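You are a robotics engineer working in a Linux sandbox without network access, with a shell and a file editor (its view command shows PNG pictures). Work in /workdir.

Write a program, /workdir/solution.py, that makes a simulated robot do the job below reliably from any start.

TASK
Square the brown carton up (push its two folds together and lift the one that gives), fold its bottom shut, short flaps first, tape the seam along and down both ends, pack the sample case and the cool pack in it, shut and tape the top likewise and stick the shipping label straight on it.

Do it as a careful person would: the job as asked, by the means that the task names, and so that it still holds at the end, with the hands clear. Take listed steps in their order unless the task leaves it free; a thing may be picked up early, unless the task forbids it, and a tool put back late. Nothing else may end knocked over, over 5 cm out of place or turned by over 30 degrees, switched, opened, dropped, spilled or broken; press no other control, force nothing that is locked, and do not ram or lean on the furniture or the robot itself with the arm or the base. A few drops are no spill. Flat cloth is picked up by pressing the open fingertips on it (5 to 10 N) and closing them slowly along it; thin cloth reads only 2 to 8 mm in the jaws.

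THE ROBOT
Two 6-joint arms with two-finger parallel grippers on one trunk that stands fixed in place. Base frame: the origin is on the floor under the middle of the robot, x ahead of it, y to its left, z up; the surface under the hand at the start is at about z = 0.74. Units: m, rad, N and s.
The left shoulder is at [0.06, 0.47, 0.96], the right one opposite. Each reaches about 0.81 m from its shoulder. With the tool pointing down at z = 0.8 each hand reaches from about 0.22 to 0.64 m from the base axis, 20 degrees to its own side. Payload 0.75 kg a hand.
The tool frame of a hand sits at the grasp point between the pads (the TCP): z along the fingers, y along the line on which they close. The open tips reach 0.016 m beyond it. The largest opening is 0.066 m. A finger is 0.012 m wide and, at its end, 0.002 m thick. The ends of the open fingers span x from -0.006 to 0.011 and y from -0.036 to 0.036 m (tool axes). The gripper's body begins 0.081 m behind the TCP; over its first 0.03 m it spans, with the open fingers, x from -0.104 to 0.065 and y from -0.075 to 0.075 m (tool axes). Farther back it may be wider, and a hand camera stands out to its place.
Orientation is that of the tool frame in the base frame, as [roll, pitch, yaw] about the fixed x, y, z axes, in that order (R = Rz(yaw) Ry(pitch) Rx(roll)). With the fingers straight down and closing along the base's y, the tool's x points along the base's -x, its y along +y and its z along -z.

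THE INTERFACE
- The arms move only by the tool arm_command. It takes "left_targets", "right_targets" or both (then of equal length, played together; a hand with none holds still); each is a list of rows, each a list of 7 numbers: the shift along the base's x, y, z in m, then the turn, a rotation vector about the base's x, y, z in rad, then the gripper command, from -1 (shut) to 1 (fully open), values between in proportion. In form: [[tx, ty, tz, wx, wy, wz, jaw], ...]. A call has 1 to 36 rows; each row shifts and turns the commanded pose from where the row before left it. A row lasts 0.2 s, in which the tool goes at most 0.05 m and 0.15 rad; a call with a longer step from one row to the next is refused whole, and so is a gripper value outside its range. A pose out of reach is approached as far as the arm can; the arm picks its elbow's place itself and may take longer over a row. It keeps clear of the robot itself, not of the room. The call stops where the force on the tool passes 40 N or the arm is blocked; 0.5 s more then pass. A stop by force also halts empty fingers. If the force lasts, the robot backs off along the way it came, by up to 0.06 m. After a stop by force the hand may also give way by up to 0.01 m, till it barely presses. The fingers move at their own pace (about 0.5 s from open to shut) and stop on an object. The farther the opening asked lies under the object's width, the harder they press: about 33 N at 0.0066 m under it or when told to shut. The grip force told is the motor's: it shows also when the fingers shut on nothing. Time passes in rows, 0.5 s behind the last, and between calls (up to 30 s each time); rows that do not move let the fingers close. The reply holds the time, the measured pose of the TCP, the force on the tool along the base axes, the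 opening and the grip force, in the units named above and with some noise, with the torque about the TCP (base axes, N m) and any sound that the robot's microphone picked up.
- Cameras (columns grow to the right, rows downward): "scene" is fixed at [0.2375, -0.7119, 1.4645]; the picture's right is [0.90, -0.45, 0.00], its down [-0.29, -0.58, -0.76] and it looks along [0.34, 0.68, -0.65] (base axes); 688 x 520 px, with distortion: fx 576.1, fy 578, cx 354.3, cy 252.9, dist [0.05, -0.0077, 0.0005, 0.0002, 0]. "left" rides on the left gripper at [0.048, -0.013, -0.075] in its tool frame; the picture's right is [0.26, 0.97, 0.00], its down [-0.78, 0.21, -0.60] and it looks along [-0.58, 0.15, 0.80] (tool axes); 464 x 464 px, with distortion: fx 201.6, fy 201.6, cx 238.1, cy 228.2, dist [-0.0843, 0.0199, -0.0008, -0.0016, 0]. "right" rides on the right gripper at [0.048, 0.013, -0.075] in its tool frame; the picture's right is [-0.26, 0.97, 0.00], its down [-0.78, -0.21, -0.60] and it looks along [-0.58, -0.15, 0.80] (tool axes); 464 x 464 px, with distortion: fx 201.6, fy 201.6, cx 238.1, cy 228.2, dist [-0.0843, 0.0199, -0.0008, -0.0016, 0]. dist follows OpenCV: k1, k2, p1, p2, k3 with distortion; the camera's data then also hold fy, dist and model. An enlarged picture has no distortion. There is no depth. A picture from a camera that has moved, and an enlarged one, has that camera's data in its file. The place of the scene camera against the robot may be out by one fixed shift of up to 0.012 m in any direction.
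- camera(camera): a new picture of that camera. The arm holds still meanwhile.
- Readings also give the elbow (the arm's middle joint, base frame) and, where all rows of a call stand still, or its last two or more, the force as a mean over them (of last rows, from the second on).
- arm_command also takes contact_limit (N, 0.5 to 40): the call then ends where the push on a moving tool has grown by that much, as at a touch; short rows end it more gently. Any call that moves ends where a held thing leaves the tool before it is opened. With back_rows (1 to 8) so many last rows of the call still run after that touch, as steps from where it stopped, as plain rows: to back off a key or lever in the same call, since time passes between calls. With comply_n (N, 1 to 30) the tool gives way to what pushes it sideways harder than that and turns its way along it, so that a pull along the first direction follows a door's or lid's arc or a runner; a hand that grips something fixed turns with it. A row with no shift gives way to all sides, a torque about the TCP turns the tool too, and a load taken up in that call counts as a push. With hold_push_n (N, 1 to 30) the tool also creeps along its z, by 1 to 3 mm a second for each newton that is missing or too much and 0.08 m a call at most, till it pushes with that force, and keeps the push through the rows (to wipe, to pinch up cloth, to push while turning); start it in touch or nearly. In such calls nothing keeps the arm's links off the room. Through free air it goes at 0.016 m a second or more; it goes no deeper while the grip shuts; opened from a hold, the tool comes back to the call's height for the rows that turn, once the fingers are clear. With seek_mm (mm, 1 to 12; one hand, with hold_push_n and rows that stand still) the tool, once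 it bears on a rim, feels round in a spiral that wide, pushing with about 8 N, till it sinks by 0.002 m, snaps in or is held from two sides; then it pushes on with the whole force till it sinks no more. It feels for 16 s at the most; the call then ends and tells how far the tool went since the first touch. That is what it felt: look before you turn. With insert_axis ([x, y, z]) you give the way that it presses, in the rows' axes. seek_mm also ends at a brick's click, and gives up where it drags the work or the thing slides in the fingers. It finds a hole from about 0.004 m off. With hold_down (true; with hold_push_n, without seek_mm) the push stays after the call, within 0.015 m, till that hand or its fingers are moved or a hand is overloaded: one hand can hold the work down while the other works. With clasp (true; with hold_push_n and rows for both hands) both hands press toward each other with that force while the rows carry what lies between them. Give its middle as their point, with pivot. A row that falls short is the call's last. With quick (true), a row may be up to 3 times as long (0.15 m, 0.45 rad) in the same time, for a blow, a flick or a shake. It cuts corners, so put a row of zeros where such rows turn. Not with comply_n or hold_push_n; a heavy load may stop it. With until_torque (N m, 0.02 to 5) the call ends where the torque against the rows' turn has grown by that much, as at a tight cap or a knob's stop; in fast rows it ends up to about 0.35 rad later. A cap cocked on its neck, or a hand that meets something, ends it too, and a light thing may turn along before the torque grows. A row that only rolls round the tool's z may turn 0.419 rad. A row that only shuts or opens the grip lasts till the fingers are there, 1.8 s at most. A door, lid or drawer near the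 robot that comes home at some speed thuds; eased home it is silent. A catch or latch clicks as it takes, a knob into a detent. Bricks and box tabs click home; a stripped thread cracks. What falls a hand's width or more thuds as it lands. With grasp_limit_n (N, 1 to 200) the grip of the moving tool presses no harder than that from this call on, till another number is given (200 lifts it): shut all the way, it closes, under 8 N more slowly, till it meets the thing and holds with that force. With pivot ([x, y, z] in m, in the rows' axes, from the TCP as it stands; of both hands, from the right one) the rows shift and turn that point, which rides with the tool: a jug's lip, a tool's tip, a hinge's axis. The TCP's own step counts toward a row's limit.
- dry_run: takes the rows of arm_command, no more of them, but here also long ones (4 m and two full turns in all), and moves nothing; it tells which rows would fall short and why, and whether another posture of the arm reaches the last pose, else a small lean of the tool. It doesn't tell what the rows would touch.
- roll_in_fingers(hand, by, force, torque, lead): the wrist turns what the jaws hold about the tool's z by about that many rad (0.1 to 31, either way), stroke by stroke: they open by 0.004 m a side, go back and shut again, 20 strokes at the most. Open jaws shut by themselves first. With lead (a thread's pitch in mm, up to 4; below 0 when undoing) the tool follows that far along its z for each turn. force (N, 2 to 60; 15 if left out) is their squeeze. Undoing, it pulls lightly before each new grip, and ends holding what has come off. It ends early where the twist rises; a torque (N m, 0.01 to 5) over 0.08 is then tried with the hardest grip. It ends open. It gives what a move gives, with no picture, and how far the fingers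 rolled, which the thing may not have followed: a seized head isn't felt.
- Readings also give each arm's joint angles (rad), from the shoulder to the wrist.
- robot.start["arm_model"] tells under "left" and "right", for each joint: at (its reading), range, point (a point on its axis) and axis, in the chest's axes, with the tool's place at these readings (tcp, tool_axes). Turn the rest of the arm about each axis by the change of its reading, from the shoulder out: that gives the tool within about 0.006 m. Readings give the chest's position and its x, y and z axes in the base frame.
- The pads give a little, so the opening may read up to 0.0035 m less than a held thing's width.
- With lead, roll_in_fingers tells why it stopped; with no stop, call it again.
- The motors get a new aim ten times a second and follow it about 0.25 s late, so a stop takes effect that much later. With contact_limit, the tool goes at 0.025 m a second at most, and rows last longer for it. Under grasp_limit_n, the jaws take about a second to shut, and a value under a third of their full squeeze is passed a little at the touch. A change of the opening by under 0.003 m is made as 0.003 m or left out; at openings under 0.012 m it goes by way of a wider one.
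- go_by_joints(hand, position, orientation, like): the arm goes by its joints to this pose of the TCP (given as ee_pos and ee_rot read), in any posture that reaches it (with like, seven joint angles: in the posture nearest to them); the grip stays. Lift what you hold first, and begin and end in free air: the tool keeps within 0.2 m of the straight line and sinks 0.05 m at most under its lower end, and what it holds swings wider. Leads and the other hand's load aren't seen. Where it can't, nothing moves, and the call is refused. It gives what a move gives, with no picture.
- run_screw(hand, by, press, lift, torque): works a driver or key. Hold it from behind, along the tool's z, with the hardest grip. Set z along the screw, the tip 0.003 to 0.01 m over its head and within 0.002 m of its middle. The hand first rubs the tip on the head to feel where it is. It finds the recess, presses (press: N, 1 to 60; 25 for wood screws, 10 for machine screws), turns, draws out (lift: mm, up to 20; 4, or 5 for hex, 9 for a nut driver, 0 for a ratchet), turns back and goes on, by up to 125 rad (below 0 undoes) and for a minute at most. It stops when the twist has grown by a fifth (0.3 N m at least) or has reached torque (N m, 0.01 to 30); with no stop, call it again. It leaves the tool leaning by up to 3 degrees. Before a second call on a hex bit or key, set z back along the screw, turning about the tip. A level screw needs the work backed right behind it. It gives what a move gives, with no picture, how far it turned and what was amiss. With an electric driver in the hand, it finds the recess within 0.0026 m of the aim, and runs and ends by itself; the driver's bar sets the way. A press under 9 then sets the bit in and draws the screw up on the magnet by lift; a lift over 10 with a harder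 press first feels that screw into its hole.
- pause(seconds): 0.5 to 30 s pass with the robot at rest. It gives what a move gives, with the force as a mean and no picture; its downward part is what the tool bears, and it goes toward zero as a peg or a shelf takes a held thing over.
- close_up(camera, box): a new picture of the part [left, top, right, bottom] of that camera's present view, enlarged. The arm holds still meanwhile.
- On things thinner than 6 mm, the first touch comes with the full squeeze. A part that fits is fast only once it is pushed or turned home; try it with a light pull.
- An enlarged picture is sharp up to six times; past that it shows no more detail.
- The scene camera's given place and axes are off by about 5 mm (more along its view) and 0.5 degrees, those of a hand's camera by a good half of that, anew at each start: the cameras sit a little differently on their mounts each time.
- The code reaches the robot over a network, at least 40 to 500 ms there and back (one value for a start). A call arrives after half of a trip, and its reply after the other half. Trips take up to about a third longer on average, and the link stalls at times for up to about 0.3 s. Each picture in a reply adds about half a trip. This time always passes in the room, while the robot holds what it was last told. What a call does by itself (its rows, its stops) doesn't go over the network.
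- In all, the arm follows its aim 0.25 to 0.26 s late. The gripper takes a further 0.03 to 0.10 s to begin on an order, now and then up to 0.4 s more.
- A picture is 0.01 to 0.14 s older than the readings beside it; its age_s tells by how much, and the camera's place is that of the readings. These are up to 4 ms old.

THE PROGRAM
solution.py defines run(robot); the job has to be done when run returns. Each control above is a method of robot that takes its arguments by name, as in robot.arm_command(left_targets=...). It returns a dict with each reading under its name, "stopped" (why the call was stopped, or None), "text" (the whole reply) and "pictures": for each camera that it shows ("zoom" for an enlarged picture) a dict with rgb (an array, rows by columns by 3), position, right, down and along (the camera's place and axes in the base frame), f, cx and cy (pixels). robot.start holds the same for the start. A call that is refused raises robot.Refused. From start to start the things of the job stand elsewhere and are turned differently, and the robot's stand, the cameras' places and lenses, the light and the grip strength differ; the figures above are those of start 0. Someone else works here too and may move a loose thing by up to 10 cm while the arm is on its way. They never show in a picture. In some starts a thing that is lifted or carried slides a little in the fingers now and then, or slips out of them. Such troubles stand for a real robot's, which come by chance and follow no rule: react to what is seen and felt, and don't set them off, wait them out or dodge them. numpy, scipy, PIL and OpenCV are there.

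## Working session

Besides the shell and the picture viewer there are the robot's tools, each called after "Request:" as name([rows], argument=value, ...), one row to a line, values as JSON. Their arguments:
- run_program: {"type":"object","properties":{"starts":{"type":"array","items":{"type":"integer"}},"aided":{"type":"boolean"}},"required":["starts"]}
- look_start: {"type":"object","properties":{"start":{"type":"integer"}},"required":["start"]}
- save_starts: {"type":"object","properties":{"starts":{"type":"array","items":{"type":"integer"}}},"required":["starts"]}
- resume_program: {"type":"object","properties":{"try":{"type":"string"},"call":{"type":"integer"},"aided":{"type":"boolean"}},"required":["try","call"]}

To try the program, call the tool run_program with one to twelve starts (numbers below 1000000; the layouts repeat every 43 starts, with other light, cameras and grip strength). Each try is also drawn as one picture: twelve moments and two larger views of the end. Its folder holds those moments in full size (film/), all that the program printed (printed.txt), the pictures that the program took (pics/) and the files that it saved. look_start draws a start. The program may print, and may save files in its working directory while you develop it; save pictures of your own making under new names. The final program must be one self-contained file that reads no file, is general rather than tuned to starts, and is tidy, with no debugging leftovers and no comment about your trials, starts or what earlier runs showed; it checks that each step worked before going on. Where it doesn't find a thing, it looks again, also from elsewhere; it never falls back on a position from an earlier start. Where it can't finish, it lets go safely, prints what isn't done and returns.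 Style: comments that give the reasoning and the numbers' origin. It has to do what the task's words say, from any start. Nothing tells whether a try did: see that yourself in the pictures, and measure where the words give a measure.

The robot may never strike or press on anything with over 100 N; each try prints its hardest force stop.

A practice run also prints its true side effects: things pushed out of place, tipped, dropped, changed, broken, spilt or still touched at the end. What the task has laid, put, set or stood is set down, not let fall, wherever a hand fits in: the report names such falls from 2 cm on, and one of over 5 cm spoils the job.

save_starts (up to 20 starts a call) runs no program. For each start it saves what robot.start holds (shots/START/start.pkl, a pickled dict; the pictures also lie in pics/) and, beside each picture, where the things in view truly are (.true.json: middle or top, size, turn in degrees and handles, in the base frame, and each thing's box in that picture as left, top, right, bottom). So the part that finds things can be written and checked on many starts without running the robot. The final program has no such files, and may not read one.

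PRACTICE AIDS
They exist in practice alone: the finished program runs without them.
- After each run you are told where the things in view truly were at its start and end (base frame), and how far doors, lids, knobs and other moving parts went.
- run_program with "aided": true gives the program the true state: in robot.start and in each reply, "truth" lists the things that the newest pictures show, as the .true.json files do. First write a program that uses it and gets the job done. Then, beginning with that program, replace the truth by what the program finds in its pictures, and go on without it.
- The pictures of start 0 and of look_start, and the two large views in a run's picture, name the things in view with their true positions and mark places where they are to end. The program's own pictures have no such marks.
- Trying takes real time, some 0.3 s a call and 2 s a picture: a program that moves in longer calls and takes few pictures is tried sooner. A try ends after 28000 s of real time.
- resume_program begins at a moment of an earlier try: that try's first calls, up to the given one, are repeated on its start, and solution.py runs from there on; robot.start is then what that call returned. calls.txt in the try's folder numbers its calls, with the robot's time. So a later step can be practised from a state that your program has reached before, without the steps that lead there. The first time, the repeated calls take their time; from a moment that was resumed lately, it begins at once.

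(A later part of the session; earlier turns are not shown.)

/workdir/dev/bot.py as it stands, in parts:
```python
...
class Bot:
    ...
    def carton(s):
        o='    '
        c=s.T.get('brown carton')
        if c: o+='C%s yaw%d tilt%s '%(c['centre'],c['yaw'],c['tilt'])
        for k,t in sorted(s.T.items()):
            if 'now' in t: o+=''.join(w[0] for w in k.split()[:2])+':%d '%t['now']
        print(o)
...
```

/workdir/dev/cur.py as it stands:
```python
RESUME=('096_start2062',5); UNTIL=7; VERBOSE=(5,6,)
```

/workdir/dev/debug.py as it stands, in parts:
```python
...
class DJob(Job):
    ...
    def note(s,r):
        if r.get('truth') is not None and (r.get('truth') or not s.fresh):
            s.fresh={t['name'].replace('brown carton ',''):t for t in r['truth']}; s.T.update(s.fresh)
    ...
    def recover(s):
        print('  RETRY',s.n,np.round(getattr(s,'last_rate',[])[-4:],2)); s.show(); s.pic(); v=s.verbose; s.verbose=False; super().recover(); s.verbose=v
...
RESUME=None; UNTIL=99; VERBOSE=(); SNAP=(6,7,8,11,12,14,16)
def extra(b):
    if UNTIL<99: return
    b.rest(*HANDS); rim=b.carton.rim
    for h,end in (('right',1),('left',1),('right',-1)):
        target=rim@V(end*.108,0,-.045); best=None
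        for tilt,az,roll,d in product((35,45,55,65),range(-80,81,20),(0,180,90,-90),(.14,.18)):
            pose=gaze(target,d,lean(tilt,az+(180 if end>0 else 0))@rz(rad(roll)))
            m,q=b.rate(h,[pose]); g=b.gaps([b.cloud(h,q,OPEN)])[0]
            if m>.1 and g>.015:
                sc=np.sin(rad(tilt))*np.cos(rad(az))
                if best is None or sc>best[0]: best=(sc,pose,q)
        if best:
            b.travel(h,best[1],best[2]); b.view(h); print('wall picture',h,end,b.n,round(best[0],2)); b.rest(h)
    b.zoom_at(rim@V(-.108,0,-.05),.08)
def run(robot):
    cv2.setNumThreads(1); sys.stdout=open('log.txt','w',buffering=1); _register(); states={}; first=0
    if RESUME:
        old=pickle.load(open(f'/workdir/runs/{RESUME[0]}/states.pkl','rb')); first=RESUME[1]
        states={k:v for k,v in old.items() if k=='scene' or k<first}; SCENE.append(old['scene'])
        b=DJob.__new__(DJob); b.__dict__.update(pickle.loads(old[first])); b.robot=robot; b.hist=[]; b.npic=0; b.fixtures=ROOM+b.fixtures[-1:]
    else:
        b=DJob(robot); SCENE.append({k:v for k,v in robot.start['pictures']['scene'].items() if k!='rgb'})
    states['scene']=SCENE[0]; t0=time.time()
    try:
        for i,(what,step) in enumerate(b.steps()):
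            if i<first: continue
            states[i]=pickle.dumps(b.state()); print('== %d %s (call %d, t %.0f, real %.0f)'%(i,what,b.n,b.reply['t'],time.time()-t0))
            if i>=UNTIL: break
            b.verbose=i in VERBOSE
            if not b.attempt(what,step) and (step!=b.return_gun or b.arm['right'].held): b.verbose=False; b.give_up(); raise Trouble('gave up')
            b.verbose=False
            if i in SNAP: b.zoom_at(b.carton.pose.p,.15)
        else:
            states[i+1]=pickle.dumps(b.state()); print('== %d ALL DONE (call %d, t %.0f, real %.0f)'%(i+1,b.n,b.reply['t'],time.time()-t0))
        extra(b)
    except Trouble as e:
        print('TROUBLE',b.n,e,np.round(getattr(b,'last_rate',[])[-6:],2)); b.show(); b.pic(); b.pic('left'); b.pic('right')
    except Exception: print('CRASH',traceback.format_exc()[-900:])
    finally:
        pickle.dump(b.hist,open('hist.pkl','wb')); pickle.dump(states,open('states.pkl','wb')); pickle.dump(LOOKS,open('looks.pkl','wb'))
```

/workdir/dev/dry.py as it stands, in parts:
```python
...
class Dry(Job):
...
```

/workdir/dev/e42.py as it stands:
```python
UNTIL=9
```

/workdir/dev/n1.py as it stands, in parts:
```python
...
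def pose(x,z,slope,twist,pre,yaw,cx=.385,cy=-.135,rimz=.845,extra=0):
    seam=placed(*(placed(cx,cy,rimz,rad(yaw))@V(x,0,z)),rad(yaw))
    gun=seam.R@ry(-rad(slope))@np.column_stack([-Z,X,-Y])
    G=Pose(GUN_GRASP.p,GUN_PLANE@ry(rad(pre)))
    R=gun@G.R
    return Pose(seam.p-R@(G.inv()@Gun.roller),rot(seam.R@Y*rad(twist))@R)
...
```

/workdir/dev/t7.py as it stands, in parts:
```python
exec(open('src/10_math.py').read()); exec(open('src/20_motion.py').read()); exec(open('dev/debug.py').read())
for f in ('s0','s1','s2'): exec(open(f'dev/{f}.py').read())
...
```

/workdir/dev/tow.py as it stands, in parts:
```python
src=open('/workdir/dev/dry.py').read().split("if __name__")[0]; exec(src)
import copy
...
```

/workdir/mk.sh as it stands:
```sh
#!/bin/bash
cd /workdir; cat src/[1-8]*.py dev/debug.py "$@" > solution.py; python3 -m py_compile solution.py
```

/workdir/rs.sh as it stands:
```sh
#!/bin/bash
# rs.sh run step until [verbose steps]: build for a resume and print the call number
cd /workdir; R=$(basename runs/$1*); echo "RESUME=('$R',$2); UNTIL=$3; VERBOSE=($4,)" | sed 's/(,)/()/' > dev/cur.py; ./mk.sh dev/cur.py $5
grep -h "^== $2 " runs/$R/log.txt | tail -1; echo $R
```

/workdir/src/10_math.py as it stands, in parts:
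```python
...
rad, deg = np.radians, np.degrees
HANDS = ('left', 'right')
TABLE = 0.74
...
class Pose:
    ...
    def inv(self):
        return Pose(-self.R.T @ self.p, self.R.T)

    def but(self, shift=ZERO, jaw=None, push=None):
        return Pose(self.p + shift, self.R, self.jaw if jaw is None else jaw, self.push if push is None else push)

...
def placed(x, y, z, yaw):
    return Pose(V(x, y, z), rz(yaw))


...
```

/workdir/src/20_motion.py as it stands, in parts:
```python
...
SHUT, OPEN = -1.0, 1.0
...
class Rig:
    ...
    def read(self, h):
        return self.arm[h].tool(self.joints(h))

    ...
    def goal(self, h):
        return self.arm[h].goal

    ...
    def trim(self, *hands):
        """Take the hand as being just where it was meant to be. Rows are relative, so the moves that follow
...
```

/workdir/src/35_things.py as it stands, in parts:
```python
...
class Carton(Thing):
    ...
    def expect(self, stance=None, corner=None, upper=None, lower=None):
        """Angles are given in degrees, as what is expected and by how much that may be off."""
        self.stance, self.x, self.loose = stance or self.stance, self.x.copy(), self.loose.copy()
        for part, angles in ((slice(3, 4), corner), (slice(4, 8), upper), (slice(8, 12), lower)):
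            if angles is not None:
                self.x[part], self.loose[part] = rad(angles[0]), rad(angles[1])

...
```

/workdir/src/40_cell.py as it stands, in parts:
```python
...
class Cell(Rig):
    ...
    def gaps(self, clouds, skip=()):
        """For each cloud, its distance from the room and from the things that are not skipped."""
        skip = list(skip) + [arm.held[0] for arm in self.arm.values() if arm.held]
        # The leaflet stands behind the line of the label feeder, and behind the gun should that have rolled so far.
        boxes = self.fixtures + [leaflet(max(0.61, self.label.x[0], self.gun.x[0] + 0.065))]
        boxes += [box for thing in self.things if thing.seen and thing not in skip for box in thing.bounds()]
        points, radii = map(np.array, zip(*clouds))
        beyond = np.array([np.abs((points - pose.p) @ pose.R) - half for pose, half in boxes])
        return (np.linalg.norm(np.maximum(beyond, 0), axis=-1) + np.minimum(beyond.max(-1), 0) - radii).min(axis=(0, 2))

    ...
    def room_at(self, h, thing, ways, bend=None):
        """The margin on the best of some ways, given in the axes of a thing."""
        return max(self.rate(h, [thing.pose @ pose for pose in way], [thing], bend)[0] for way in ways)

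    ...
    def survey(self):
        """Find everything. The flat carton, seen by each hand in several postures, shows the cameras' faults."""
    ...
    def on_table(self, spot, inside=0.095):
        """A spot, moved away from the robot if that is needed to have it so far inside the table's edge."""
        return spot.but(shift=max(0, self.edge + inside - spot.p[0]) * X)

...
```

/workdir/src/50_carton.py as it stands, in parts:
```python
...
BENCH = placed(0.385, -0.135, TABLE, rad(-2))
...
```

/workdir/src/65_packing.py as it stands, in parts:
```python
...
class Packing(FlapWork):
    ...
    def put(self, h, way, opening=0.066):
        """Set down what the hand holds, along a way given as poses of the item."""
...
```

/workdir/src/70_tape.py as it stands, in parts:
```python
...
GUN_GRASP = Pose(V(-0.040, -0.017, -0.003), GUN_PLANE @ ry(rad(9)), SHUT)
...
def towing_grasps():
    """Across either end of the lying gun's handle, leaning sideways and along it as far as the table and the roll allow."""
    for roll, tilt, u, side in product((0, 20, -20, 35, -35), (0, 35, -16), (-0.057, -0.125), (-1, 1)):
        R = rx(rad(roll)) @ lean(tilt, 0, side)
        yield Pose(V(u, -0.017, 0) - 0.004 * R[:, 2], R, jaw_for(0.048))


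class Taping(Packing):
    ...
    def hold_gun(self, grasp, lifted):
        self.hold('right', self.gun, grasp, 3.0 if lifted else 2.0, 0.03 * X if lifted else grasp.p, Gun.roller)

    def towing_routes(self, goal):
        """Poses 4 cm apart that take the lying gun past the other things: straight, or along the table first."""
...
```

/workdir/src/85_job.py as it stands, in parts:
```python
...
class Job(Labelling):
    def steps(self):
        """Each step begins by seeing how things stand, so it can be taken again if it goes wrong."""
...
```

```bash
cd /workdir && cat src/20_motion.py
```

```text
# ---------------------------------------------------------------- the arms

# Link lengths as robot.start['arm_model'] gives them; with all joints at zero the arm points straight up.
UPPER, ELBOW_OFFSET, FOREARM, HAND = 0.3, 0.0595, 0.3, 0.1998
# The elbow is kept from stretching, as the joints' friction then reads as a force that stops the arm.
Q_LOW = V(-3.05, -1.81, 0.8, -3.05, -1.83, -3.05)
Q_HIGH = V(3.05, 1.22, 3.10, 3.05, 2.19, 3.05)
# How far each joint trails its aim, measured as command less reading: by friction (rad), by the arm's own
# weight (rad per m of lever) and under a load (rad per N m). The shoulder's friction grows with what it bears.
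FRICTION = V(0.002, 0.001, 0.0085, 0.0045, 0.0045, 0.0035)
LOAD_FRICTION = V(0, 0.72, 0, 0, 0, 0)
SAG = V(0, 0.036, 0.029, 0.08, 0.06, 0)
GIVE = V(0.015, 0.0042, 0.0042, 0.025, 0.008, 0.08)
TIP = 0.016
SHUT, OPEN = -1.0, 1.0


def tip_at(p, R, jaw=SHUT, push=ZERO):
    """The tool pose that has the fingertips at p."""
    return Pose(p - TIP * R[:, 2], R, jaw, push)


def leading_corner(R, normal):
    """The corner of the fingertips that meets a surface first. They reach 9 mm toward the camera."""
    return min((x * R[:, 0] for x in (-0.0012, 0.0088)), key=lambda corner: corner @ normal)


def touching(p, normal, R, jaw=SHUT, push=ZERO):
    """The tool pose that has the fingertips over p, their leading corner on a surface through p."""
    return tip_at(p - normal * (leading_corner(R, normal) @ normal), R, jaw, push)


def flipped(q):
    """The other posture of the wrist that gives the same pose."""
    return wrap(q * V(1, 1, 1, 1, -1, 1) + V(0, 0, 0, np.pi, 0, np.pi))


class Arm:
    """Kinematics of one arm, and what it was last told."""

    def __init__(self, name):
        self.name = name
        self.side = 1 if name == 'left' else -1
        self.shoulder = V(0.06, 0.47 * self.side, 0.96)
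        self.sign = V(-self.side, 1, 1, -self.side, 1, -self.side)
        self.goal = self.command = self.q = None
        self.drag = np.zeros(6)        # the way each joint last turned, -1 to 1
        self.load = (0.0, ZERO)        # weight held, and where in tool axes
        self.held = None               # the thing held, and the tool's pose in its axes
        self.point = TIP * Z           # what the hand pushes with, in tool axes
        self.fault = np.zeros(15)      # what the readings miss: joint offsets, a shift of the arm, a nudge of the tool

    def tool(self, q, fault=None):
        """Where the tool truly is at these joint readings."""
        fault = self.fault if fault is None else fault
        return (self.chain(q + fault[:6])[0] @ nudged(fault[9:])).but(shift=fault[6:9])

    def chain(self, q):
        """The tool's pose as it is read, with a point and the axis of each joint."""
        a = q * self.sign
        R0 = rz(a[0])
        R2 = R0 @ ry(a[1] + a[2])
        R3 = R2 @ rz(a[3])
        R = R3 @ ry(a[4]) @ rz(a[5])
        elbow = self.shoulder + R0 @ ry(a[1]) @ V(ELBOW_OFFSET, 0, UPPER)
        wrist = elbow + FOREARM * R2[:, 2]
        points = V(self.shoulder, self.shoulder, elbow, wrist, wrist, wrist)
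        axes = V(Z, R0[:, 1], R0[:, 1], R2[:, 2], R3[:, 1], R[:, 2]) * self.sign[:, None]
        return Pose(wrist + HAND * R[:, 2], R), points, axes

    def solve(self, pose, near=None):
        """Joint readings for a true pose: those nearest to near, else with the wrist bent forward."""
        pose, offsets = pose.but(shift=-self.fault[6:9]) @ nudged(self.fault[9:]).inv(), self.fault[:6]
        return self.unchain(pose, None if near is None else near + offsets) - offsets

    def unchain(self, pose, near):
        d = pose.p - HAND * pose.R[:, 2] - self.shoulder
        upper, offset = np.hypot(UPPER, ELBOW_OFFSET), np.arctan2(ELBOW_OFFSET, UPPER)
        bend = np.arccos(np.clip((d @ d - upper ** 2 - FOREARM ** 2) / (2 * upper * FOREARM), -1, 1))
        lean = np.arctan2(np.hypot(d[0], d[1]), d[2]) - np.arctan2(FOREARM * np.sin(bend), upper + FOREARM * np.cos(bend))
        waist = np.arctan2(d[1], d[0])
        M = (rz(waist) @ ry(lean + bend)).T @ pose.R
        q = self.sign * V(waist, lean - offset, bend + offset, np.arctan2(M[1, 2], M[0, 2]),
                          np.arccos(np.clip(M[2, 2], -1, 1)), np.arctan2(M[2, 1], -M[2, 0]))
        if near is None:
            return q
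        both = [near + wrap(c - near) for c in (q, flipped(q))]
        return min(both, key=lambda c: norm(c - near))

    def follow(self, poses, q=None):
        """Joint angles along a path, and the least margin (rad) to a joint's end and to the straight wrist,
        where the forearm would have to spin."""
        qs = []
        for pose in poses:
            q = self.solve(pose, q)
            qs.append(q)
        qs = np.array(qs)
        return qs, min((qs - Q_LOW).min(), (Q_HIGH - qs).min(), np.abs(qs[:, 4]).min() - 0.15)

    def bend(self, q, push):
        """How far the soft joints give way under the arm's weight, its load and a push."""
        pose, points, axes = self.chain(q)

        def torque(at, force):
            return (np.cross(at - points, force) * axes).sum(1)

        weight, where = self.load
        return (SAG * torque(points[4] + 0.08 * pose.R[:, 2], Z)
                + GIVE * (torque(pose @ self.point, push) + torque(pose @ where, weight * Z)))

    def stiffness(self):
        """Force per shift at the point that the hand pushes with."""
        _, points, axes = self.chain(self.q)
        J = np.cross(axes, self.goal @ self.point - points).T
        return np.linalg.inv(J * GIVE @ J.T)

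    def aim(self, q, drag, push):
        """The pose to command so that the joints come to rest at q while the hand pushes as asked."""
        bend = self.bend(q, push)
        return self.chain(q + bend + (FRICTION + LOAD_FRICTION * np.abs(bend)) * drag)[0]


class Rig:
    """Moves the hands through true, absolute poses."""

    def __init__(self, robot):
        self.robot, self.reply = robot, robot.start
        self.arm = {h: Arm(h) for h in HANDS}
        for h, arm in self.arm.items():
            arm.q = self.joints(h)
            arm.command = arm.goal = self.raw(h).but(jaw=OPEN)

    def call(self, name, **args):
        try:
            reply = getattr(self.robot, name)(**args)
        except self.robot.Refused as refusal:
            raise Trouble('%s was refused: %s' % (name, refusal)) from None
        if 'left_ee_pos' in reply:
            self.reply = reply
        return reply

    def raw(self, h):
        return Pose(self.reply[h + '_ee_pos'], Rotation.from_euler('xyz', self.reply[h + '_ee_rot']).as_matrix())

    def read(self, h):
        return self.arm[h].tool(self.joints(h))

    def joints(self, h):
        return np.delete(self.reply[h + '_joint angles'], 2)

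    def twist(self, h):
        return V(*self.reply[h + '_wrist_torque']) @ self.raw(h).R[:, 2]

    def width(self, h):
        return self.reply[h + '_grip_width']

    def heard(self, sound):
        return bool(re.search('heard:.*' + sound, self.reply['text']))

    def goal(self, h):
        return self.arm[h].goal

    def move(self, ways, step=0.03, turn=0.11, **options):
        """Each hand goes through its list of poses, the hands in step with each other."""
        ways = {h: [w] if isinstance(w, Pose) else list(w) for h, w in ways.items()}
        paths = {h: [self.goal(h)] for h in ways}
        for i in range(max(map(len, ways.values()))):
            legs = {}
            for h, way in ways.items():
                a, b = paths[h][-1], way[min(i, len(way) - 1)]
                legs[h] = a, b if b.jaw is not None else b.but(jaw=a.jaw)
            rows = max(max(norm(b.p - a.p) / step, norm(rotvec(b.R @ a.R.T)) / turn, norm(b.push - a.push) / 3)
                       for a, b in legs.values())
            rows = max(1, int(np.ceil(rows - 1e-6)))
            for h, (a, b) in legs.items():
                paths[h] += [a.toward(b, k / rows) for k in range(1, rows + 1)]
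        plans = {h: self.plan(self.arm[h], path[1:]) for h, path in paths.items()}
        done, count = 0, len(next(iter(paths.values()))) - 1
        while done < count:
            reply = self.call('arm_command', **options,
                              **{h + '_targets': [s[0] for s in plan[done + 1:done + 37]] for h, plan in plans.items()})
            why = reply['stopped'] or ' '.join(line for line in reply['text'].split('\n') if 'out of reach' in line)
            row = re.search(r'row (\d+)', why)
            done = min(count, done + (int(row[1]) if row else 36))
            for h, plan in plans.items():
                arm = self.arm[h]
                _, arm.command, arm.goal, arm.q, arm.drag = plan[done]
            if 'measured one' in why:
                # Both commands have been reset to where the hands were, and the arms have sagged from there.
                for arm in self.arm.values():
                    arm.drag = -np.sign(arm.bend(arm.q, ZERO))
                self.trim(*HANDS)
            elif reply['stopped']:
                self.trim(*plans)
            # Card that slides off a fingertip counts as a held thing lost, too.
            if 'left the tool' in why and not any(self.arm[h].held for h in ways):
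                return self.move({h: path[done:] for h, path in paths.items()}, step, turn, **options)
            # A row that falls short ends the call, but a near miss does no harm.
            shortfalls = re.findall(r'short by ([\d.]+) m and ([\d.]+) rad', why)
            if reply['stopped'] or any(float(m) > 0.012 or float(a) > 0.1 for m, a in shortfalls):
                raise Trouble(why)

    @staticmethod
    def plan(arm, path):
        q, drag, command = arm.q, arm.drag, arm.command
        plan = [(None, command, arm.goal, q, drag)]
        for pose in path:
            before, q = q, arm.solve(pose, q)
            drag = np.clip(drag + (q - before) / 0.004, -1, 1)
            aim = arm.aim(q, drag, pose.push)
            shift, turn = aim.p - command.p, rotvec(aim.R @ command.R.T)
            shift *= min(1, 0.0499 / (norm(shift) + 1e-9))
            turn *= min(1, 0.1499 / (norm(turn) + 1e-9))
            command = Pose(command.p + shift, rot(turn) @ command.R)
            plan.append(([*map(float, shift), *map(float, turn), float(pose.jaw)], command, pose, q, drag))
        return plan

    def trim(self, *hands):
        """Take the hand as being just where it was meant to be. Rows are relative, so the moves that follow
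        make up for whatever it was off by."""
        for h in hands:
            arm = self.arm[h]
            arm.goal = self.read(h).but(jaw=arm.goal.jaw, push=ZERO)
            arm.q = arm.solve(arm.goal, self.joints(h))
            arm.command = arm.aim(arm.q, arm.drag, ZERO)

    def settle(self, targets, within=0.0015, **options):
        """Move through free air, and correct what the readings show to be left over."""
        self.move(targets, **options)
        ends = {h: w if isinstance(w, Pose) else w[-1] for h, w in targets.items()}
        for _ in range(2):
            off = {h: end for h, end in ends.items() if norm(self.read(h).p - end.p) > within}
            if not off:
                break
            self.trim(*off)
            self.move(off)

    def bear(self, ways, most, jam=0.022):
        """Follow paths against a load that is not well known: after each leg the hands push harder or less hard,
        by what they lag, up to most newtons on top of what was planned. Gives up where a hand lags as if jammed."""
        extra = {h: ZERO for h in ways}
        for legs in zip(*ways.values()):
            self.move({h: leg.but(push=leg.push + extra[h]) for h, leg in zip(ways, legs)}, step=0.008)
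            for h, leg in zip(ways, legs):
                arm = self.arm[h]
                lag = leg @ arm.point - self.read(h) @ arm.point
                if norm(lag) > jam:
                    raise Trouble('the %s hand is held up' % h)
                extra[h] = extra[h] + 0.6 * arm.stiffness() @ lag
                extra[h] *= min(1, most / (norm(extra[h]) + 1e-9))

    def ease(self, h, pose):
        """Go where the way should be free, in legs so short that running into something presses only lightly."""
        start = self.goal(h)
        self.bear({h: dense([start, pose], int(norm(pose.p - start.p) / 0.012) + 1)[1:]}, 0, jam=0.008)
        self.settle({h: pose})

    def feel(self, poses):
        """Come down on what lies within a centimetre of where each pose expects it, and tell how much higher it lies.
        The force is too uncertain to show a light touch, but the fingertips no longer follow."""
        heights, sinking = {h: np.inf for h in poses}, list(poses)
        for z in np.arange(0.006, -0.015, -0.0025):
            self.move({h: poses[h].but(shift=z * Z) for h in sinking}, step=0.004)
            before, heights = heights, {h: (self.read(h) @ (TIP * Z) - poses[h] @ (TIP * Z))[2] for h in poses}
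            sinking = [h for h in sinking if before[h] - heights[h] > 0.0005 or heights[h] < z + 0.001]
            if not sinking:
                return heights
        raise Trouble('the %s hand does not come down on anything' % sinking[0])

    def swing(self, h, qs, jaw):
        """Go through free air by a close series of joint angles. Rows cannot take the wrist through its straight
        position, so the robot's own joint move is used for that stretch."""
        arm, way = self.arm[h], []
        for q in qs:
            if abs(q[4]) < 0.2 and q is not qs[-1]:
                continue
            if q[4] * (way[-1] if way else arm.q)[4] > 0:
                way.append(q)
                continue
            if way:
                self.move({h: [arm.tool(w).but(jaw=jaw) for w in way]}, step=0.048, turn=0.145)
            raw, way = arm.chain(q)[0], []
            self.call('go_by_joints', hand=h, position=raw.p.tolist(), like=np.insert(q, 2, 0).tolist(),
                      orientation=Rotation.from_matrix(raw.R).as_euler('xyz').tolist())
            arm.q, arm.command, arm.goal, arm.drag = q, raw, arm.tool(q).but(jaw=arm.goal.jaw), np.zeros(6)
        self.move({h: [arm.tool(w).but(jaw=jaw) for w in way or [arm.q]]}, step=0.048, turn=0.145)

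    def grip(self, h, jaw, most=200):
        """A row that only moves the fingers lasts until they are there."""
        self.move({h: self.goal(h).but(jaw=jaw)}, grasp_limit_n=most)

    def pause(self, seconds):
        self.call('pause', seconds=seconds)
```

```bash
cd /workdir && python3 - <<'E'
s=open('dev/debug.py').read()
s=s.replace("def extra(b):\n    if UNTIL<99","def before(b): pass\ndef midway(b,n,jaws):\n    b.n=n; b.reply=b.robot.start; b.note(b.robot.start)\n    for h,j in zip(HANDS,jaws): b.arm[h].goal=b.arm[h].goal.but(jaw=j)\n    b.trim(*HANDS)\ndef extra(b):\n    if UNTIL<99",1)
s=s.replace("    try:\n        for i,(what,step) in enumerate(b.steps()):","    try:\n        before(b)\n        for i,(what,step) in enumerate(b.steps()):",1)
open('dev/debug.py','w').write(s)
E
cat > dev/x3.py <<'E'
def before(b):
    midway(b,196,(OPEN,SHUT)); b.gun_place=b.gun.pose; b.hold_gun(GUN_GRASP,True); b.recover()
E
./rs.sh 096_start2062 5 7 5,6 dev/x3.py; grep -n "" runs/096_start2062/calls.txt | sed -n 194,199p | cut -c1-150
```

```text
== 5 tape the bottom (call 178, t 286, real 768)
096_start2062
194:194 308.7 s arm_command
195:195 314.4 s arm_command
196:196 315.0 s arm_command
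197:197 315.1 s camera
198:198 316.6 s arm_command
199:199 318.4 s arm_command
```

Request:
resume_program(try="096_start2062", call=196, aided=true)

```text
start 2062: the program ran to its end; ended at 522 s after 157 calls; force stops 0; side effects: none; picture: runs/098_start2062/film.png
truly, at the start (base frame, m): brown carton middle [0.367, -0.128, 0.742], turned -90.0 degrees; sample case middle [0.414, 0.12, 0.771], turned -90.0 degrees; brown carton inside top [0.322, -0.128, 0.816], turned -90.0 degrees; cool pack middle [0.31, 0.12, 0.761], turned -90.0 degrees; shipping label middle [0.536, 0.09, 0.815], turned -90.0 degrees; brown carton back wall middle [0.367, -0.273, 0.751], turned to 178.0 degrees (shut 90.0, open 0.0); brown carton back bottom flap middle [0.28, -0.273, 0.751], turned to 0.0 degrees (shut 90.0, open 0.0); brown carton back top flap middle [0.455, -0.273, 0.751], turned to 0.0 degrees (shut 90.0, open 0.0); brown carton left wall middle [0.367, -0.095, 0.748], turned to 2.0 degrees (shut 90.0, open 0.0); brown carton front bottom flap middle [0.279, -0.128, 0.742], turned to 0.0 degrees (shut 90.0, open 0.0); brown carton left bottom flap middle [0.283, -0.095, 0.748], turned to 0.0 degrees (shut 90.0, open 0.0); brown carton front top flap middle [0.455, -0.128, 0.742], turned to 0.0 degrees (shut 90.0, open 0.0); brown carton left top flap middle [0.451, -0.095, 0.748], turned to 0.0 degrees (shut 90.0, open 0.0); cold goods tray middle [0.362, 0.12, 0.748], turned -90.0 degrees; red tape gun middle [0.407, -0.5, 0.769], turned 0.0 degrees; label feeder middle [0.562, 0.09, 0.777], turned -90.0 degrees
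truly, at the end (base frame, m): brown carton middle [0.38, -0.208, 0.864], turned -2.0 degrees; sample case middle [0.414, 0.12, 0.771], turned -90.0 degrees; brown carton inside top [0.382, -0.133, 0.909], turned -2.0 degrees; cool pack middle [0.31, 0.12, 0.761], turned -90.0 degrees; shipping label middle [0.536, 0.09, 0.815], turned -90.0 degrees; red tape gun middle [0.399, -0.492, 0.769], turned -1.0 degrees; cold goods tray middle [0.362, 0.12, 0.748], turned -90.0 degrees; brown carton back wall middle [0.391, -0.059, 0.864], turned to 92.6 degrees (shut 90.0, open 0.0); brown carton back bottom flap middle [0.39, -0.096, 0.914], turned to 90.4 degrees (shut 90.0, open 0.0); brown carton front top flap middle [0.38, -0.207, 0.776], turned to 0.2 degrees (shut 90.0, open 0.0); brown carton left bottom flap middle [0.315, -0.133, 0.909], turned to 93.0 degrees (shut 90.0, open 0.0); brown carton front bottom flap middle [0.381, -0.171, 0.914], turned to 90.3 degrees (shut 90.0, open 0.0); brown carton left wall middle [0.279, -0.13, 0.864], turned to 87.4 degrees (shut 90.0, open 0.0); brown carton back top flap middle [0.391, -0.061, 0.776], turned to 2.0 degrees (shut 90.0, open 0.0); brown carton right bottom flap middle [0.455, -0.134, 0.909], turned to 93.2 degrees (shut 90.0, open 0.0); label feeder middle [0.562, 0.09, 0.777], turned -90.0 degrees
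truly, parts that move: brown carton back wall turns from 90 (shut) to 0 (open) degrees: 178 at the start, 92.6 to 178 on the way, 92.6 at the end; brown carton back bottom flap turns from 90 (shut) to 0 (open) degrees: 0 at the start, 0 to 90.4 on the way, 90.4 at the end; brown carton back top flap turns from 90 (shut) to 0 (open) degrees: 0 at the start, 0 to 2 on the way, 2 at the end; brown carton left wall turns from 90 (shut) to 0 (open) degrees: 2 at the start, 2 to 87.4 on the way, 87.4 at the end; brown carton front bottom flap turns from 90 (shut) to 0 (open) degrees: 0 at the start, 0 to 90.4 on the way, 90.3 at the end; brown carton left bottom flap turns from 90 (shut) to 0 (open) degrees: 0 at the start, 0 to 93 on the way, 93 at the end; brown carton front top flap turns from 90 (shut) to 0 (open) degrees: 0 at the start, -0.5 to 0.4 on the way, 0.2 at the end; brown carton left top flap turns from 90 (shut) to 0 (open) degrees: 0 at the start, 0 to 0 on the way, 0 at the end
```

```bash
cd /workdir; cut -c1-150 runs/098_start2062/log.txt | head -60
```

```text
  RETRY 196 [0.25 0.25 0.25 0.25]
  [196]  |l[305 174 1035] e[0 0 0] F[0 -1 1] w66 |r[418 -500 913] e[0 0 0] F[1 0 -3] w0 C[380 -210 864] y-2 t90 bb:53 bw:87 fb:50 lb:93 rb:93 
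  [209] saw carton slrlr 0.87/402 [390 -138] -2 [88 86 86 51 50] e[5 -2 -1] -0.0 | bb:53 bw:87 fb:50 lb:93 rb:93 
  [209] saw carton slrlr 0.87/402 [390 -138] -2 [88 86 87 51 50] e[5 -2 -1] -0.0 | bb:53 bw:87 fb:50 lb:93 rb:93 
  [209] saw carton slrlr 0.87/402 [390 -138] -2 [88 86 87 51 50] e[5 -2 -1] -0.0 | bb:53 bw:87 fb:50 lb:93 rb:93 
  [209] saw carton slrlr 0.87/402 [390 -138] -2 [88 86 87 51 50] e[5 -2 -1] -0.1 | bb:53 bw:87 fb:50 lb:93 rb:93 
== 5 tape the bottom (call 209, t 342, real 30)
  MOVED tape gun [69 93]
  JUMP tape gun [75 90]
  [212] saw tape gun slr 0.04/4 0.93/140 [485 -407] -70 e[5 -2 0] 0.7
  [215] saw tape gun rs 0.91/181 [484 -408] -71 e[4 -3 0] 0.1
  approach {'r': (0, 25)}
  [216] mv |r[448 -361 809] e[-2 -2 0] F[0 0 2] w48 C[380 -210 864] y-2 t90 bb:53 bw:87 fb:50 lb:93 rb:93 
  [217] mv |r[450 -358 808] e[1 1 -1] F[-2 -1 1] w48 C[380 -210 864] y-2 t90 bb:53 bw:87 fb:50 lb:93 rb:93 
  [218] mv |r[450 -358 808] e[1 1 -1] F[3 1 -1] w48 C[380 -210 864] y-2 t90 bb:53 bw:87 fb:50 lb:93 rb:93 
  [219] mv |r[447 -359 800] e[-3 0 0] F[0 0 2] w48 C[380 -210 864] y-2 t90 bb:53 bw:87 fb:50 lb:93 rb:93 
  [220] mv |r[447 -359 790] e[-2 0 -1] F[0 0 2] w48 C[380 -210 864] y-2 t90 bb:53 bw:87 fb:50 lb:93 rb:93 
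  [221] mv |r[448 -360 782] e[-1 0 0] F[0 0 2] w48 C[380 -210 864] y-2 t90 bb:53 bw:87 fb:50 lb:93 rb:93 
  [222] mv |r[448 -360 772] e[-1 0 -1] F[0 0 3] w48 C[380 -210 864] y-2 t90 bb:53 bw:87 fb:50 lb:93 rb:93 
  [223] mv |r[448 -360 772] e[-1 0 -1] F[0 0 2] w48 C[380 -210 864] y-2 t90 bb:53 bw:87 fb:50 lb:93 rb:93 
  [224] mv |r[448 -360 771] e[-2 -1 -2] F[-1 0 4] w22 C[380 -210 864] y-2 t90 bb:53 bw:87 fb:50 lb:93 rb:93 
  [225] mv |r[427 -381 772] e[-2 1 -3] F[5 2 -4] w22 C[380 -210 864] y-2 t90 bb:53 bw:87 fb:50 lb:93 rb:93 
  [226] mv |r[407 -407 774] e[-3 0 -1] F[6 2 -5] w22 C[380 -210 864] y-2 t90 bb:53 bw:87 fb:50 lb:93 rb:93 
  [227] mv |r[391 -433 775] e[-1 0 0] F[4 0 -6] w22 C[380 -210 864] y-2 t90 bb:53 bw:87 fb:50 lb:93 rb:93 
  [228] mv |r[377 -459 774] e[0 0 -1] F[5 1 -4] w22 C[380 -210 864] y-2 t90 bb:53 bw:87 fb:50 lb:93 rb:93 
  [229] mv |r[362 -486 776] e[-2 0 1] F[5 -1 -5] w22 C[380 -210 864] y-2 t90 bb:53 bw:87 fb:50 lb:93 rb:93 
  [230] mv |r[353 -512 775] e[0 1 0] F[5 1 -6] w22 C[380 -210 864] y-2 t90 bb:53 bw:87 fb:50 lb:93 rb:93 
  [231] mv |r[352 -512 775] e[-1 1 0] F[-2 0 0] w48 C[380 -210 864] y-2 t90 bb:53 bw:87 fb:50 lb:93 rb:93 
  [232] mv |r[353 -511 833] e[0 1 0] F[0 0 -3] w48 C[380 -210 864] y-2 t90 bb:53 bw:87 fb:50 lb:93 rb:93 
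  [234] saw tape gun rs 0.90/207 [410 -497] -3 e[5 -3 0] -0.0
  [237] saw tape gun rs 0.93/197 [410 -496] -3 e[5 -2 0] 0.1
  approach {'r': (-30, 25)}
  [238] mv |r[365 -511 815] e[-4 0 -1] F[1 -1 2] w51 C[380 -210 864] y-2 t90 bb:53 bw:87 fb:50 lb:93 rb:93 
  [239] mv |r[370 -510 816] e[1 1 0] F[-2 0 2] w51 C[380 -210 864] y-2 t90 bb:53 bw:87 fb:50 lb:93 rb:93 
  [240] mv |r[369 -513 817] e[1 -1 1] F[-3 1 0] w51 C[380 -210 864] y-2 t90 bb:53 bw:87 fb:50 lb:93 rb:93 
  [242] saw tape gun rs 0.88/214 [409 -496] -3 e[4 -2 0] 0.2
  [243] mv |r[368 -512 807] e[-1 -1 1] F[1 0 2] w51 C[380 -210 864] y-2 t90 bb:53 bw:87 fb:50 lb:93 rb:93 
  [244] mv |r[368 -512 797] e[0 -2 1] F[1 -1 2] w51 C[380 -210 864] y-2 t90 bb:53 bw:87 fb:50 lb:93 rb:93 
  [245] mv |r[368 -513 786] e[-1 -2 0] F[1 0 1] w51 C[380 -210 864] y-2 t90 bb:53 bw:87 fb:50 lb:93 rb:93 
  [246] mv |r[369 -513 775] e[0 -2 -1] F[0 0 1] w51 C[380 -210 864] y-2 t90 bb:53 bw:87 fb:50 lb:93 rb:93 
  [247] mv |r[367 -512 765] e[-1 -1 -1] F[1 0 5] w51 C[380 -210 864] y-2 t90 bb:53 bw:87 fb:50 lb:93 rb:93 
  [248] mv |r[368 -513 765] e[-1 -2 -1] F[-1 0 4] w51 C[380 -210 864] y-2 t90 bb:53 bw:87 fb:50 lb:93 rb:93 
  [249] mv |r[368 -512 764] e[0 -1 -2] F[2 -2 0] w51 C[380 -210 864] y-2 t90 bb:53 bw:87 fb:50 lb:93 rb:93 
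  [250] mv |r[367 -510 766] e[-1 1 0] F[1 -1 -3] w51 C[380 -210 864] y-2 t90 bb:53 bw:87 fb:50 lb:93 rb:93 
  [251] mv |r[367 -510 766] e[-1 1 0] F[1 0 0] w22 C[380 -210 864] y-2 t90 bb:53 bw:87 fb:50 lb:93 rb:93 
  [252] mv est[159 -435 -155] s44 true[163 -431 -160] s44 o-22/-23 T0.06 w22 
  [253] mv est[158 -433 -117] s44 true[160 -430 -122] s43 o-22/-23 T0.28 w22 
  [254] held 1.00/101 d[-6 0 0] [0 1 0] est[162 -430 -123] s44 true[160 -430 -122] s43 o-22/-22 T0.28 w22
  [257] saw carton sl 0.86/192 [389 -138] -2 [87 86 86 51 49] e[4 -2 -1] -0.0 | bb:53 bw:87 fb:50 lb:93 rb:93 
  approach {'l': (-28, 19)}
  [258] mv |l[299 -129 983] e[-1 1 -1] F[-2 8 1] w66 C[380 -210 864] y-2 t90 bb:53 bw:87 fb:50 lb:93 rb:93 
  [259] mv |l[302 -131 985] e[1 -1 1] F[0 8 -2] w66 C[380 -210 864] y-2 t90 bb:53 bw:87 fb:50 lb:93 rb:93 
  [260] mv |l[301 -130 980] e[0 1 -4] F[3 -11 0] w66 C[380 -210 864] y-2 t90 bb:53 bw:87 fb:50 lb:93 rb:93 
  [261] mv |l[299 -131 930] e[-1 -1 -1] F[0 -3 19] w66 C[380 -205 864] y-2 t90 bb:90 bw:87 fb:90 lb:93 rb:93 
  [263] saw carton sl 0.98/208 [389 -134] -2 [87 90 90 90 90] e[4 -2 -1] 0.2 | bb:90 bw:87 fb:90 lb:93 rb:93 
  [264] mv |l[312 -126 929] e[11 5 -1] F[-1 0 19] w66 C[380 -206 864] y-2 t90 bb:90 bw:87 fb:90 lb:93 rb:93 
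  [266] mv est[141 -6 -45] s0 true[144 -9 -43] s0 o-0/-0 T0.08 w22 
  [267] mv est[143 -5 -48] s-0 true[146 -2 -50] s0 o2/0 T0.07 w22 
  [268] held 0.89/104 d[-4 0 -1] [0 2 0] est[142 0 -52] s-0 true[146 -2 -51] s0 o2/2 T0.07 w22
  [269] mv est[136 -7 -48] s-0 true[140 -10 -45] s0 o-0/0 T0.05 w22 
```

```bash
cd /workdir && sed -i 's/self.gun.x\[0\] + 0.065/self.gun.x[0] + 0.08/' src/40_cell.py && time OMP_NUM_THREADS=1 timeout 500 python3 dev/tow.py 1 14
```

```text
41 (0.64 -0.49 -96) ok [10] clr23  t1
3 (0.67 -0.20 -89) FAIL the right hand has no room to get at the [] clr1000 !-0.17 t10
20 (0.68 -0.62 161) FAIL the right hand has no room to get at the [] clr1000 !-0.60 t4
22 (0.39 -0.44 117) ok [7] clr23  t1
11 (0.50 -0.70 91) ok [15] clr-6  t2
17 (0.49 -0.50 103) ok [6] clr23  t1
5 (0.45 -0.63 -34) ok [9] clr23  t1
13 (0.34 -0.54 90) ok [8] clr23  t1
12 (0.58 -0.36 -80) ok [9] clr23  t1
31 (0.69 -0.37 -138) ok [5, 7] clr23 3 t7
real	0m19.586s
user	0m31.317s
sys	0m0.329s
```

```bash
cd /workdir && cat > /tmp/t1.py <<'E'
exec(open('/workdir/dev/tow.py').read().split("if __name__")[0])
n,x,y,yaw=3,.67,-.198,-89
b=Dry(n); b.survey(); b.carton.put(b.on_table(BENCH)); b.carton.expect('legs',corner=(90,1),upper=((86,86,90,90),2),lower=(0,1))
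b.gun_place=b.gun.pose; b.gun.put(placed(x,y,0,rad(yaw)))
gun=b.gun
print(b.carton.pose.p,b.gun_place.p)
for route in b.towing_routes(b.gun_place):
    print(len(route),route[0].p,route[1].p)
    for share in (.4,.15):
        part=route[:1+int(share*len(route))]
        R=[]
        for take in towing_grasps():
            way=[take.but(shift=-0.06 * take.R[:, 2]), take] + [gun.pose.inv() @ pose @ take for pose in part[::-2][::-1]]
            R.append((b.room_at('right',gun,[way]),b.room_at('right',gun,[way[1:]]),b.room_at('right',gun,[way[:2]]),take))
        R.sort(key=lambda t:-t[1])
        for r in R[:3]: print(share,np.round(r[:3],3),r[3].p.round(3),r[3].R[:,2].round(2))
E
OMP_NUM_THREADS=1 python3 /tmp/t1.py
```

```text
Traceback (most recent call last):
  File "/tmp/t1.py", line 1, in <module>
    exec(open('/workdir/dev/tow.py').read().split("if __name__")[0])
    ~~~~^^^^^^^^^^^^^^^^^^^^^^^^^^^^^^^^^^^^^^^^^^^^^^^^^^^^^^^^^^^^
  File "<string>", line 1
    src=open('/workdir/dev/dry.py').read().split("
                                                 ^
SyntaxError: unterminated string literal (detected at line 1)
```

```bash
cd /workdir && sed -i "1s/.*/exec(open('\/workdir\/dev\/tow.py').read().rsplit('if __name__',1)[0])/" /tmp/t1.py && OMP_NUM_THREADS=1 python3 /tmp/t1.py
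```

```text
[ 0.39 -0.14  0.86] [ 0.44 -0.49  0.77]
19 [ 0.67 -0.23  0.77] [ 0.67 -0.27  0.77]
0.4 [0.02 0.02 0.02] [-0.06 -0.02  0.  ] [-0.28  0.55 -0.79]
0.4 [0.02 0.02 0.02] [-0.06 -0.02  0.  ] [-0.28  0.55 -0.79]
0.4 [-0.03 -0.01 -0.03] [-0.06 -0.02  0.  ] [ 0.    0.57 -0.82]
0.15 [0.02 0.02 0.02] [-0.06 -0.02  0.  ] [-0.28  0.55 -0.79]
0.15 [0.02 0.02 0.02] [-0.06 -0.02  0.  ] [-0.28  0.55 -0.79]
0.15 [-0.03 -0.01 -0.03] [-0.06 -0.02  0.  ] [ 0.    0.57 -0.82]
17 [ 0.66 -0.23  0.77] [ 0.65 -0.27  0.77]
0.4 [0.02 0.02 0.02] [-0.06 -0.02  0.  ] [-0.28  0.55 -0.79]
0.4 [0.02 0.02 0.02] [-0.06 -0.02  0.  ] [-0.28  0.55 -0.79]
0.4 [-0.09 -0.09 -0.03] [-0.06 -0.02  0.  ] [ 0.    0.57 -0.82]
0.15 [0.02 0.02 0.02] [-0.06 -0.02  0.  ] [-0.28  0.55 -0.79]
0.15 [0.02 0.02 0.02] [-0.06 -0.02  0.  ] [-0.28  0.55 -0.79]
0.15 [-0.09 -0.09 -0.03] [-0.06 -0.02  0.  ] [ 0.    0.57 -0.82]
```

```bash
cd /workdir && sed -n '314p' runs/096_start2024/calls.txt; sed -n '619p' runs/096_start2025/calls.txt
cat > dev/x3.py <<'E'
_run=run
def run(robot):
    global RESUME,UNTIL,VERBOSE,before
    if robot.start['t']<800:
        RESUME=('096_start2024',6); UNTIL=7; VERBOSE=(6,)
        def before(b): midway(b,314,(OPEN,SHUT)); b.recover()
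    else:
        RESUME=('096_start2025',11); UNTIL=12; VERBOSE=(11,)
        def before(b): midway(b,619,(OPEN,OPEN)); b.case.put(placed(.341,-.159,0,rad(-91))); b.case.x[3]=TABLE; b.carton.put(placed(.515,-.135,0,rad(-3))); b.recover()
    _run(robot)
E
echo > dev/cur.py; ./mk.sh dev/cur.py dev/x3.py; cat src/35_things.py
```

```text
314 443.5 s arm_command
619 1187.7 s camera
# ---------------------------------------------------------------- the things
# Sizes in m, measured in pictures of them.

BOARD = 0.0036
LENGTH, WIDTH, HEIGHT = 0.21, 0.145, 0.101      # the carton's inside
FLAP, SLIT = 0.073, 0.0035
NEAR, FAR, LEFT, RIGHT = range(4)               # its walls and flaps, with x along the seam and z out of the upper end
OUTWARD = (-X, X, Y, -Y)
REACH = (V(LENGTH, LENGTH, WIDTH, WIDTH) + BOARD) / 2       # from its middle to the middle of each wall
SQUARE = np.pi / 2
CUBE = V(*[(x, y, z) for x in (-1, 1) for y in (-1, 1) for z in (-1, 1)])


def block(middle, half, axes=np.eye(3)):
    return middle + (CUBE * half) @ axes


def drum(u, v, radius, low, high):
    a = np.arange(24) * np.pi / 12
    return np.vstack([np.column_stack([u + radius * np.cos(a), v + radius * np.sin(a), np.full(24, w)]) for w in (low, high)])


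def fingers(tool, width):
    """The last 25 mm of both fingers."""
    sections = ((TIP, (-0.0012, 0.0088), 0.002), (TIP - 0.025, (-0.006, 0.0147), 0.0094))
    return [('black', tool @ V(*[(x, s * (width / 2 + y), z) for z, xs, thick in sections for x in xs for y in (0, thick)]))
            for s in (1, -1)]


class Thing:
    """A rigid thing that lies on the table. x holds its place and yaw, and for some things more."""
    level = TABLE           # the height of its frame
    turns = rad(np.arange(-180, 180, 20))       # the turns from its last yaw that a search tries
    loose = V(0.02, 0.02, 0.15)         # how far x may have changed since it was last seen
    solids, boxes = [], []              # in its own axes: what it looks like, and what the hands must keep out of
    least_share = 0.6       # of its outline that has to be met
    thickness = 0           # between the fingers

    def __init__(self, name):
        self.name, self.x, self.seen = name, np.zeros(len(self.loose)), False

    def frame(self, x):
        return placed(x[0], x[1], self.level, x[2])

    @property
    def pose(self):
        return self.frame(self.x)

    def put(self, pose):
        self.x = np.r_[pose.p[:2], pose.yaw, self.x[3:]]

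    def shape(self, x):
        return self.shape_at(self.frame(x))

    def shape_at(self, pose):
        return [(colour, pose @ corners) for colour, corners in self.solids]

    def bounds(self):
        return [(self.pose @ Pose(V(*middle), np.eye(3)), V(*half)) for middle, half in self.boxes]


class Item(Thing):
    """A box with rounded edges; x also holds the height of what it lies on."""
    turns = rad(np.arange(-80, 90, 20))
    loose = V(0.02, 0.02, 0.15, 0.002)

    def __init__(self, name, colour, size, radius):
        super().__init__(name)
        self.half, self.thickness = V(*size) / 2, size[1]
        self.x[3] = TABLE + 0.004
        bulges = ((1, 0, 0), (0, 1, 0), (0, 0, 1), (1, 1, 0), (1, 0, 1), (0, 1, 1))
        self.solids = [(colour, np.vstack([CUBE * (self.half - 0.0006 - radius + radius * unit(d)) for d in bulges]))]
        self.boxes = [(ZERO, self.half)]

    def frame(self, x):
        return placed(x[0], x[1], x[3] + self.half[2], x[2])


class Gun(Thing):
    """Axes: x from the handle to the roller, y to the blade's side, z along the roller."""
    level = TABLE + 0.029
    roller = V(0.1415, -0.0505, 0)
    least_share, thickness = 0.74, 0.022
    solids = [('red', np.vstack([block(V(-0.0885, -0.017, 0), (0.0635, *half)) for half in ((0.009, 0.0135), (0.011, 0.0115))])),
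              ('red', drum(0.037, 0.009, 0.0355, 0.0235, 0.0245)), ('roll', drum(0.037, 0.009, 0.053, -0.024, 0.0245))]
    boxes = [((-0.089, -0.017, -0.006), (0.065, 0.012, 0.023)), ((0.027, 0.009, 0), (0.063, 0.054, 0.029)),
             ((0.115, -0.04, 0), (0.04, 0.024, 0.029))]


class Label(Thing):
    """x runs from the bar code to the blue heading. In a hand that end droops."""
    solids = [('blue', block(V(0.0485, 0, 0), (0.0095, 0.0385, 1e-4))), ('white', block(V(-0.009, 0, 0), (0.048, 0.0385, 1e-4)))]
    boxes = [((0, 0, -0.015), (0.057, 0.038, 0.02))]
    least_share = 0.5


class FedLabel(Label):
    """Still on its feeder, which the bar code's end overhangs."""
    level = TABLE + 0.0746
    boxes = [((0.026, 0, -0.0375), (0.06, 0.06, 0.0375)), (ZERO, (0.057, 0.038, 0.001))]


class Carton(Thing):
    """x also holds the angle between a long and a short wall, and how far the upper and the lower flaps are folded in.
    It lies as a 'tube' on a long wall, stands on the 'legs' of its open flaps, lies on an 'end' or stands 'upright';
    that is the same as turned 'over', but for which end counts as the upper one."""
    turns = rad(np.arange(-75, 76, 15))
    loose = np.r_[0.02, 0.02, 0.15, rad(0.3), np.full(8, rad(0.2))]
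    least_share = 0.7

    def __init__(self, name):
        super().__init__(name)
        self.stance, self.x[2:4] = 'tube', (-SQUARE, rad(2))
        self.former = []        # while it is being turned: the state that it may fall back into

    @property
    def state(self):
        return self.stance, self.x, self.loose

    @state.setter
    def state(self, state):
        self.stance, self.x, self.loose = state

    def variants(self):
        """The states that a step which went wrong may have left."""
        states = self.former + [self.state]
        if self.stance == 'tube':
            changes = [dict(corner=(corner, 20)) for corner in (2, 40, 85)]
        elif self.stance == 'end' or self.former:
            changes = []
        else:
            short = np.maximum(self.upper[:LEFT], 75)
            changes = [dict(upper=(upper, 20)) for upper in (self.upper, (*short, *self.upper[LEFT:]), (*short, 45, 45))]
        for change in changes:
            self.expect(**change)
            states.append(self.state)
        return states

    def expect(self, stance=None, corner=None, upper=None, lower=None):
        """Angles are given in degrees, as what is expected and by how much that may be off."""
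        self.stance, self.x, self.loose = stance or self.stance, self.x.copy(), self.loose.copy()
        for part, angles in ((slice(3, 4), corner), (slice(4, 8), upper), (slice(8, 12), lower)):
            if angles is not None:
                self.x[part], self.loose[part] = rad(angles[0]), rad(angles[1])

    def frame(self, x, stance=None):
        spot, stance = placed(x[0], x[1], TABLE, x[2]), stance or self.stance
        if stance == 'tube':       # here x and y are the middle of the lower wall, and the bottom end faces the robot
            return spot @ Pose(V(WIDTH / 2 * np.cos(x[3]), 0, BOARD + WIDTH / 2 * np.sin(x[3])), rx(SQUARE))
        if stance == 'end':
            return spot @ Pose((LENGTH / 2 + BOARD) * Z, ry(-SQUARE))
        if stance == 'over':
            return spot @ Pose((HEIGHT + BOARD) / 2 * Z, ry(np.pi))
        return spot.but(shift=(HEIGHT / 2 + (FLAP if stance == 'legs' else BOARD / 2)) * Z)

    @property
    def spot(self):
        return placed(self.x[0], self.x[1], TABLE, self.x[2])

    @property
    def rim(self):
        """The middle between the hinges of the upper long flaps."""
        return self.pose.but(shift=HEIGHT / 2 * Z)

    @property
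    def upper(self):
        return deg(self.x[4:8])

    def panels(self, x):
        across = V(np.cos(x[3]), np.sin(x[3]), 0)
        walls = [(s * LENGTH / 2 * X, across, WIDTH, s * np.cross(across, Z), HEIGHT / 2 - BOARD) for s in (-1, 1)]
        walls += [(s * WIDTH / 2 * across, X, LENGTH, s * Y, HEIGHT / 2) for s in (1, -1)]
        for (middle, along, length, out, half), *angles in zip(walls, x[4:8], x[8:12]):
            middle = middle + out * BOARD / 2
            yield middle, V(length / 2, BOARD / 2, half), V(along, out, Z)
            for end, a in zip((Z, -Z), angles):
                way, face = end * np.cos(a) - out * np.sin(a), out * np.cos(a) + end * np.sin(a)
                yield middle + end * half + way * FLAP / 2, V(length / 2 - SLIT, BOARD / 2, FLAP / 2), V(along, face, way)

    def shape(self, x):
        K = self.frame(x)
        return [('card', K @ block(*panel)) for panel in self.panels(x)]

    def bounds(self):
        corners = np.vstack([block(*panel) for panel in self.panels(self.x)])
        low, high = corners.min(0), corners.max(0)
        return [(self.pose @ Pose((low + high) / 2, np.eye(3)), (high - low) / 2)]
```

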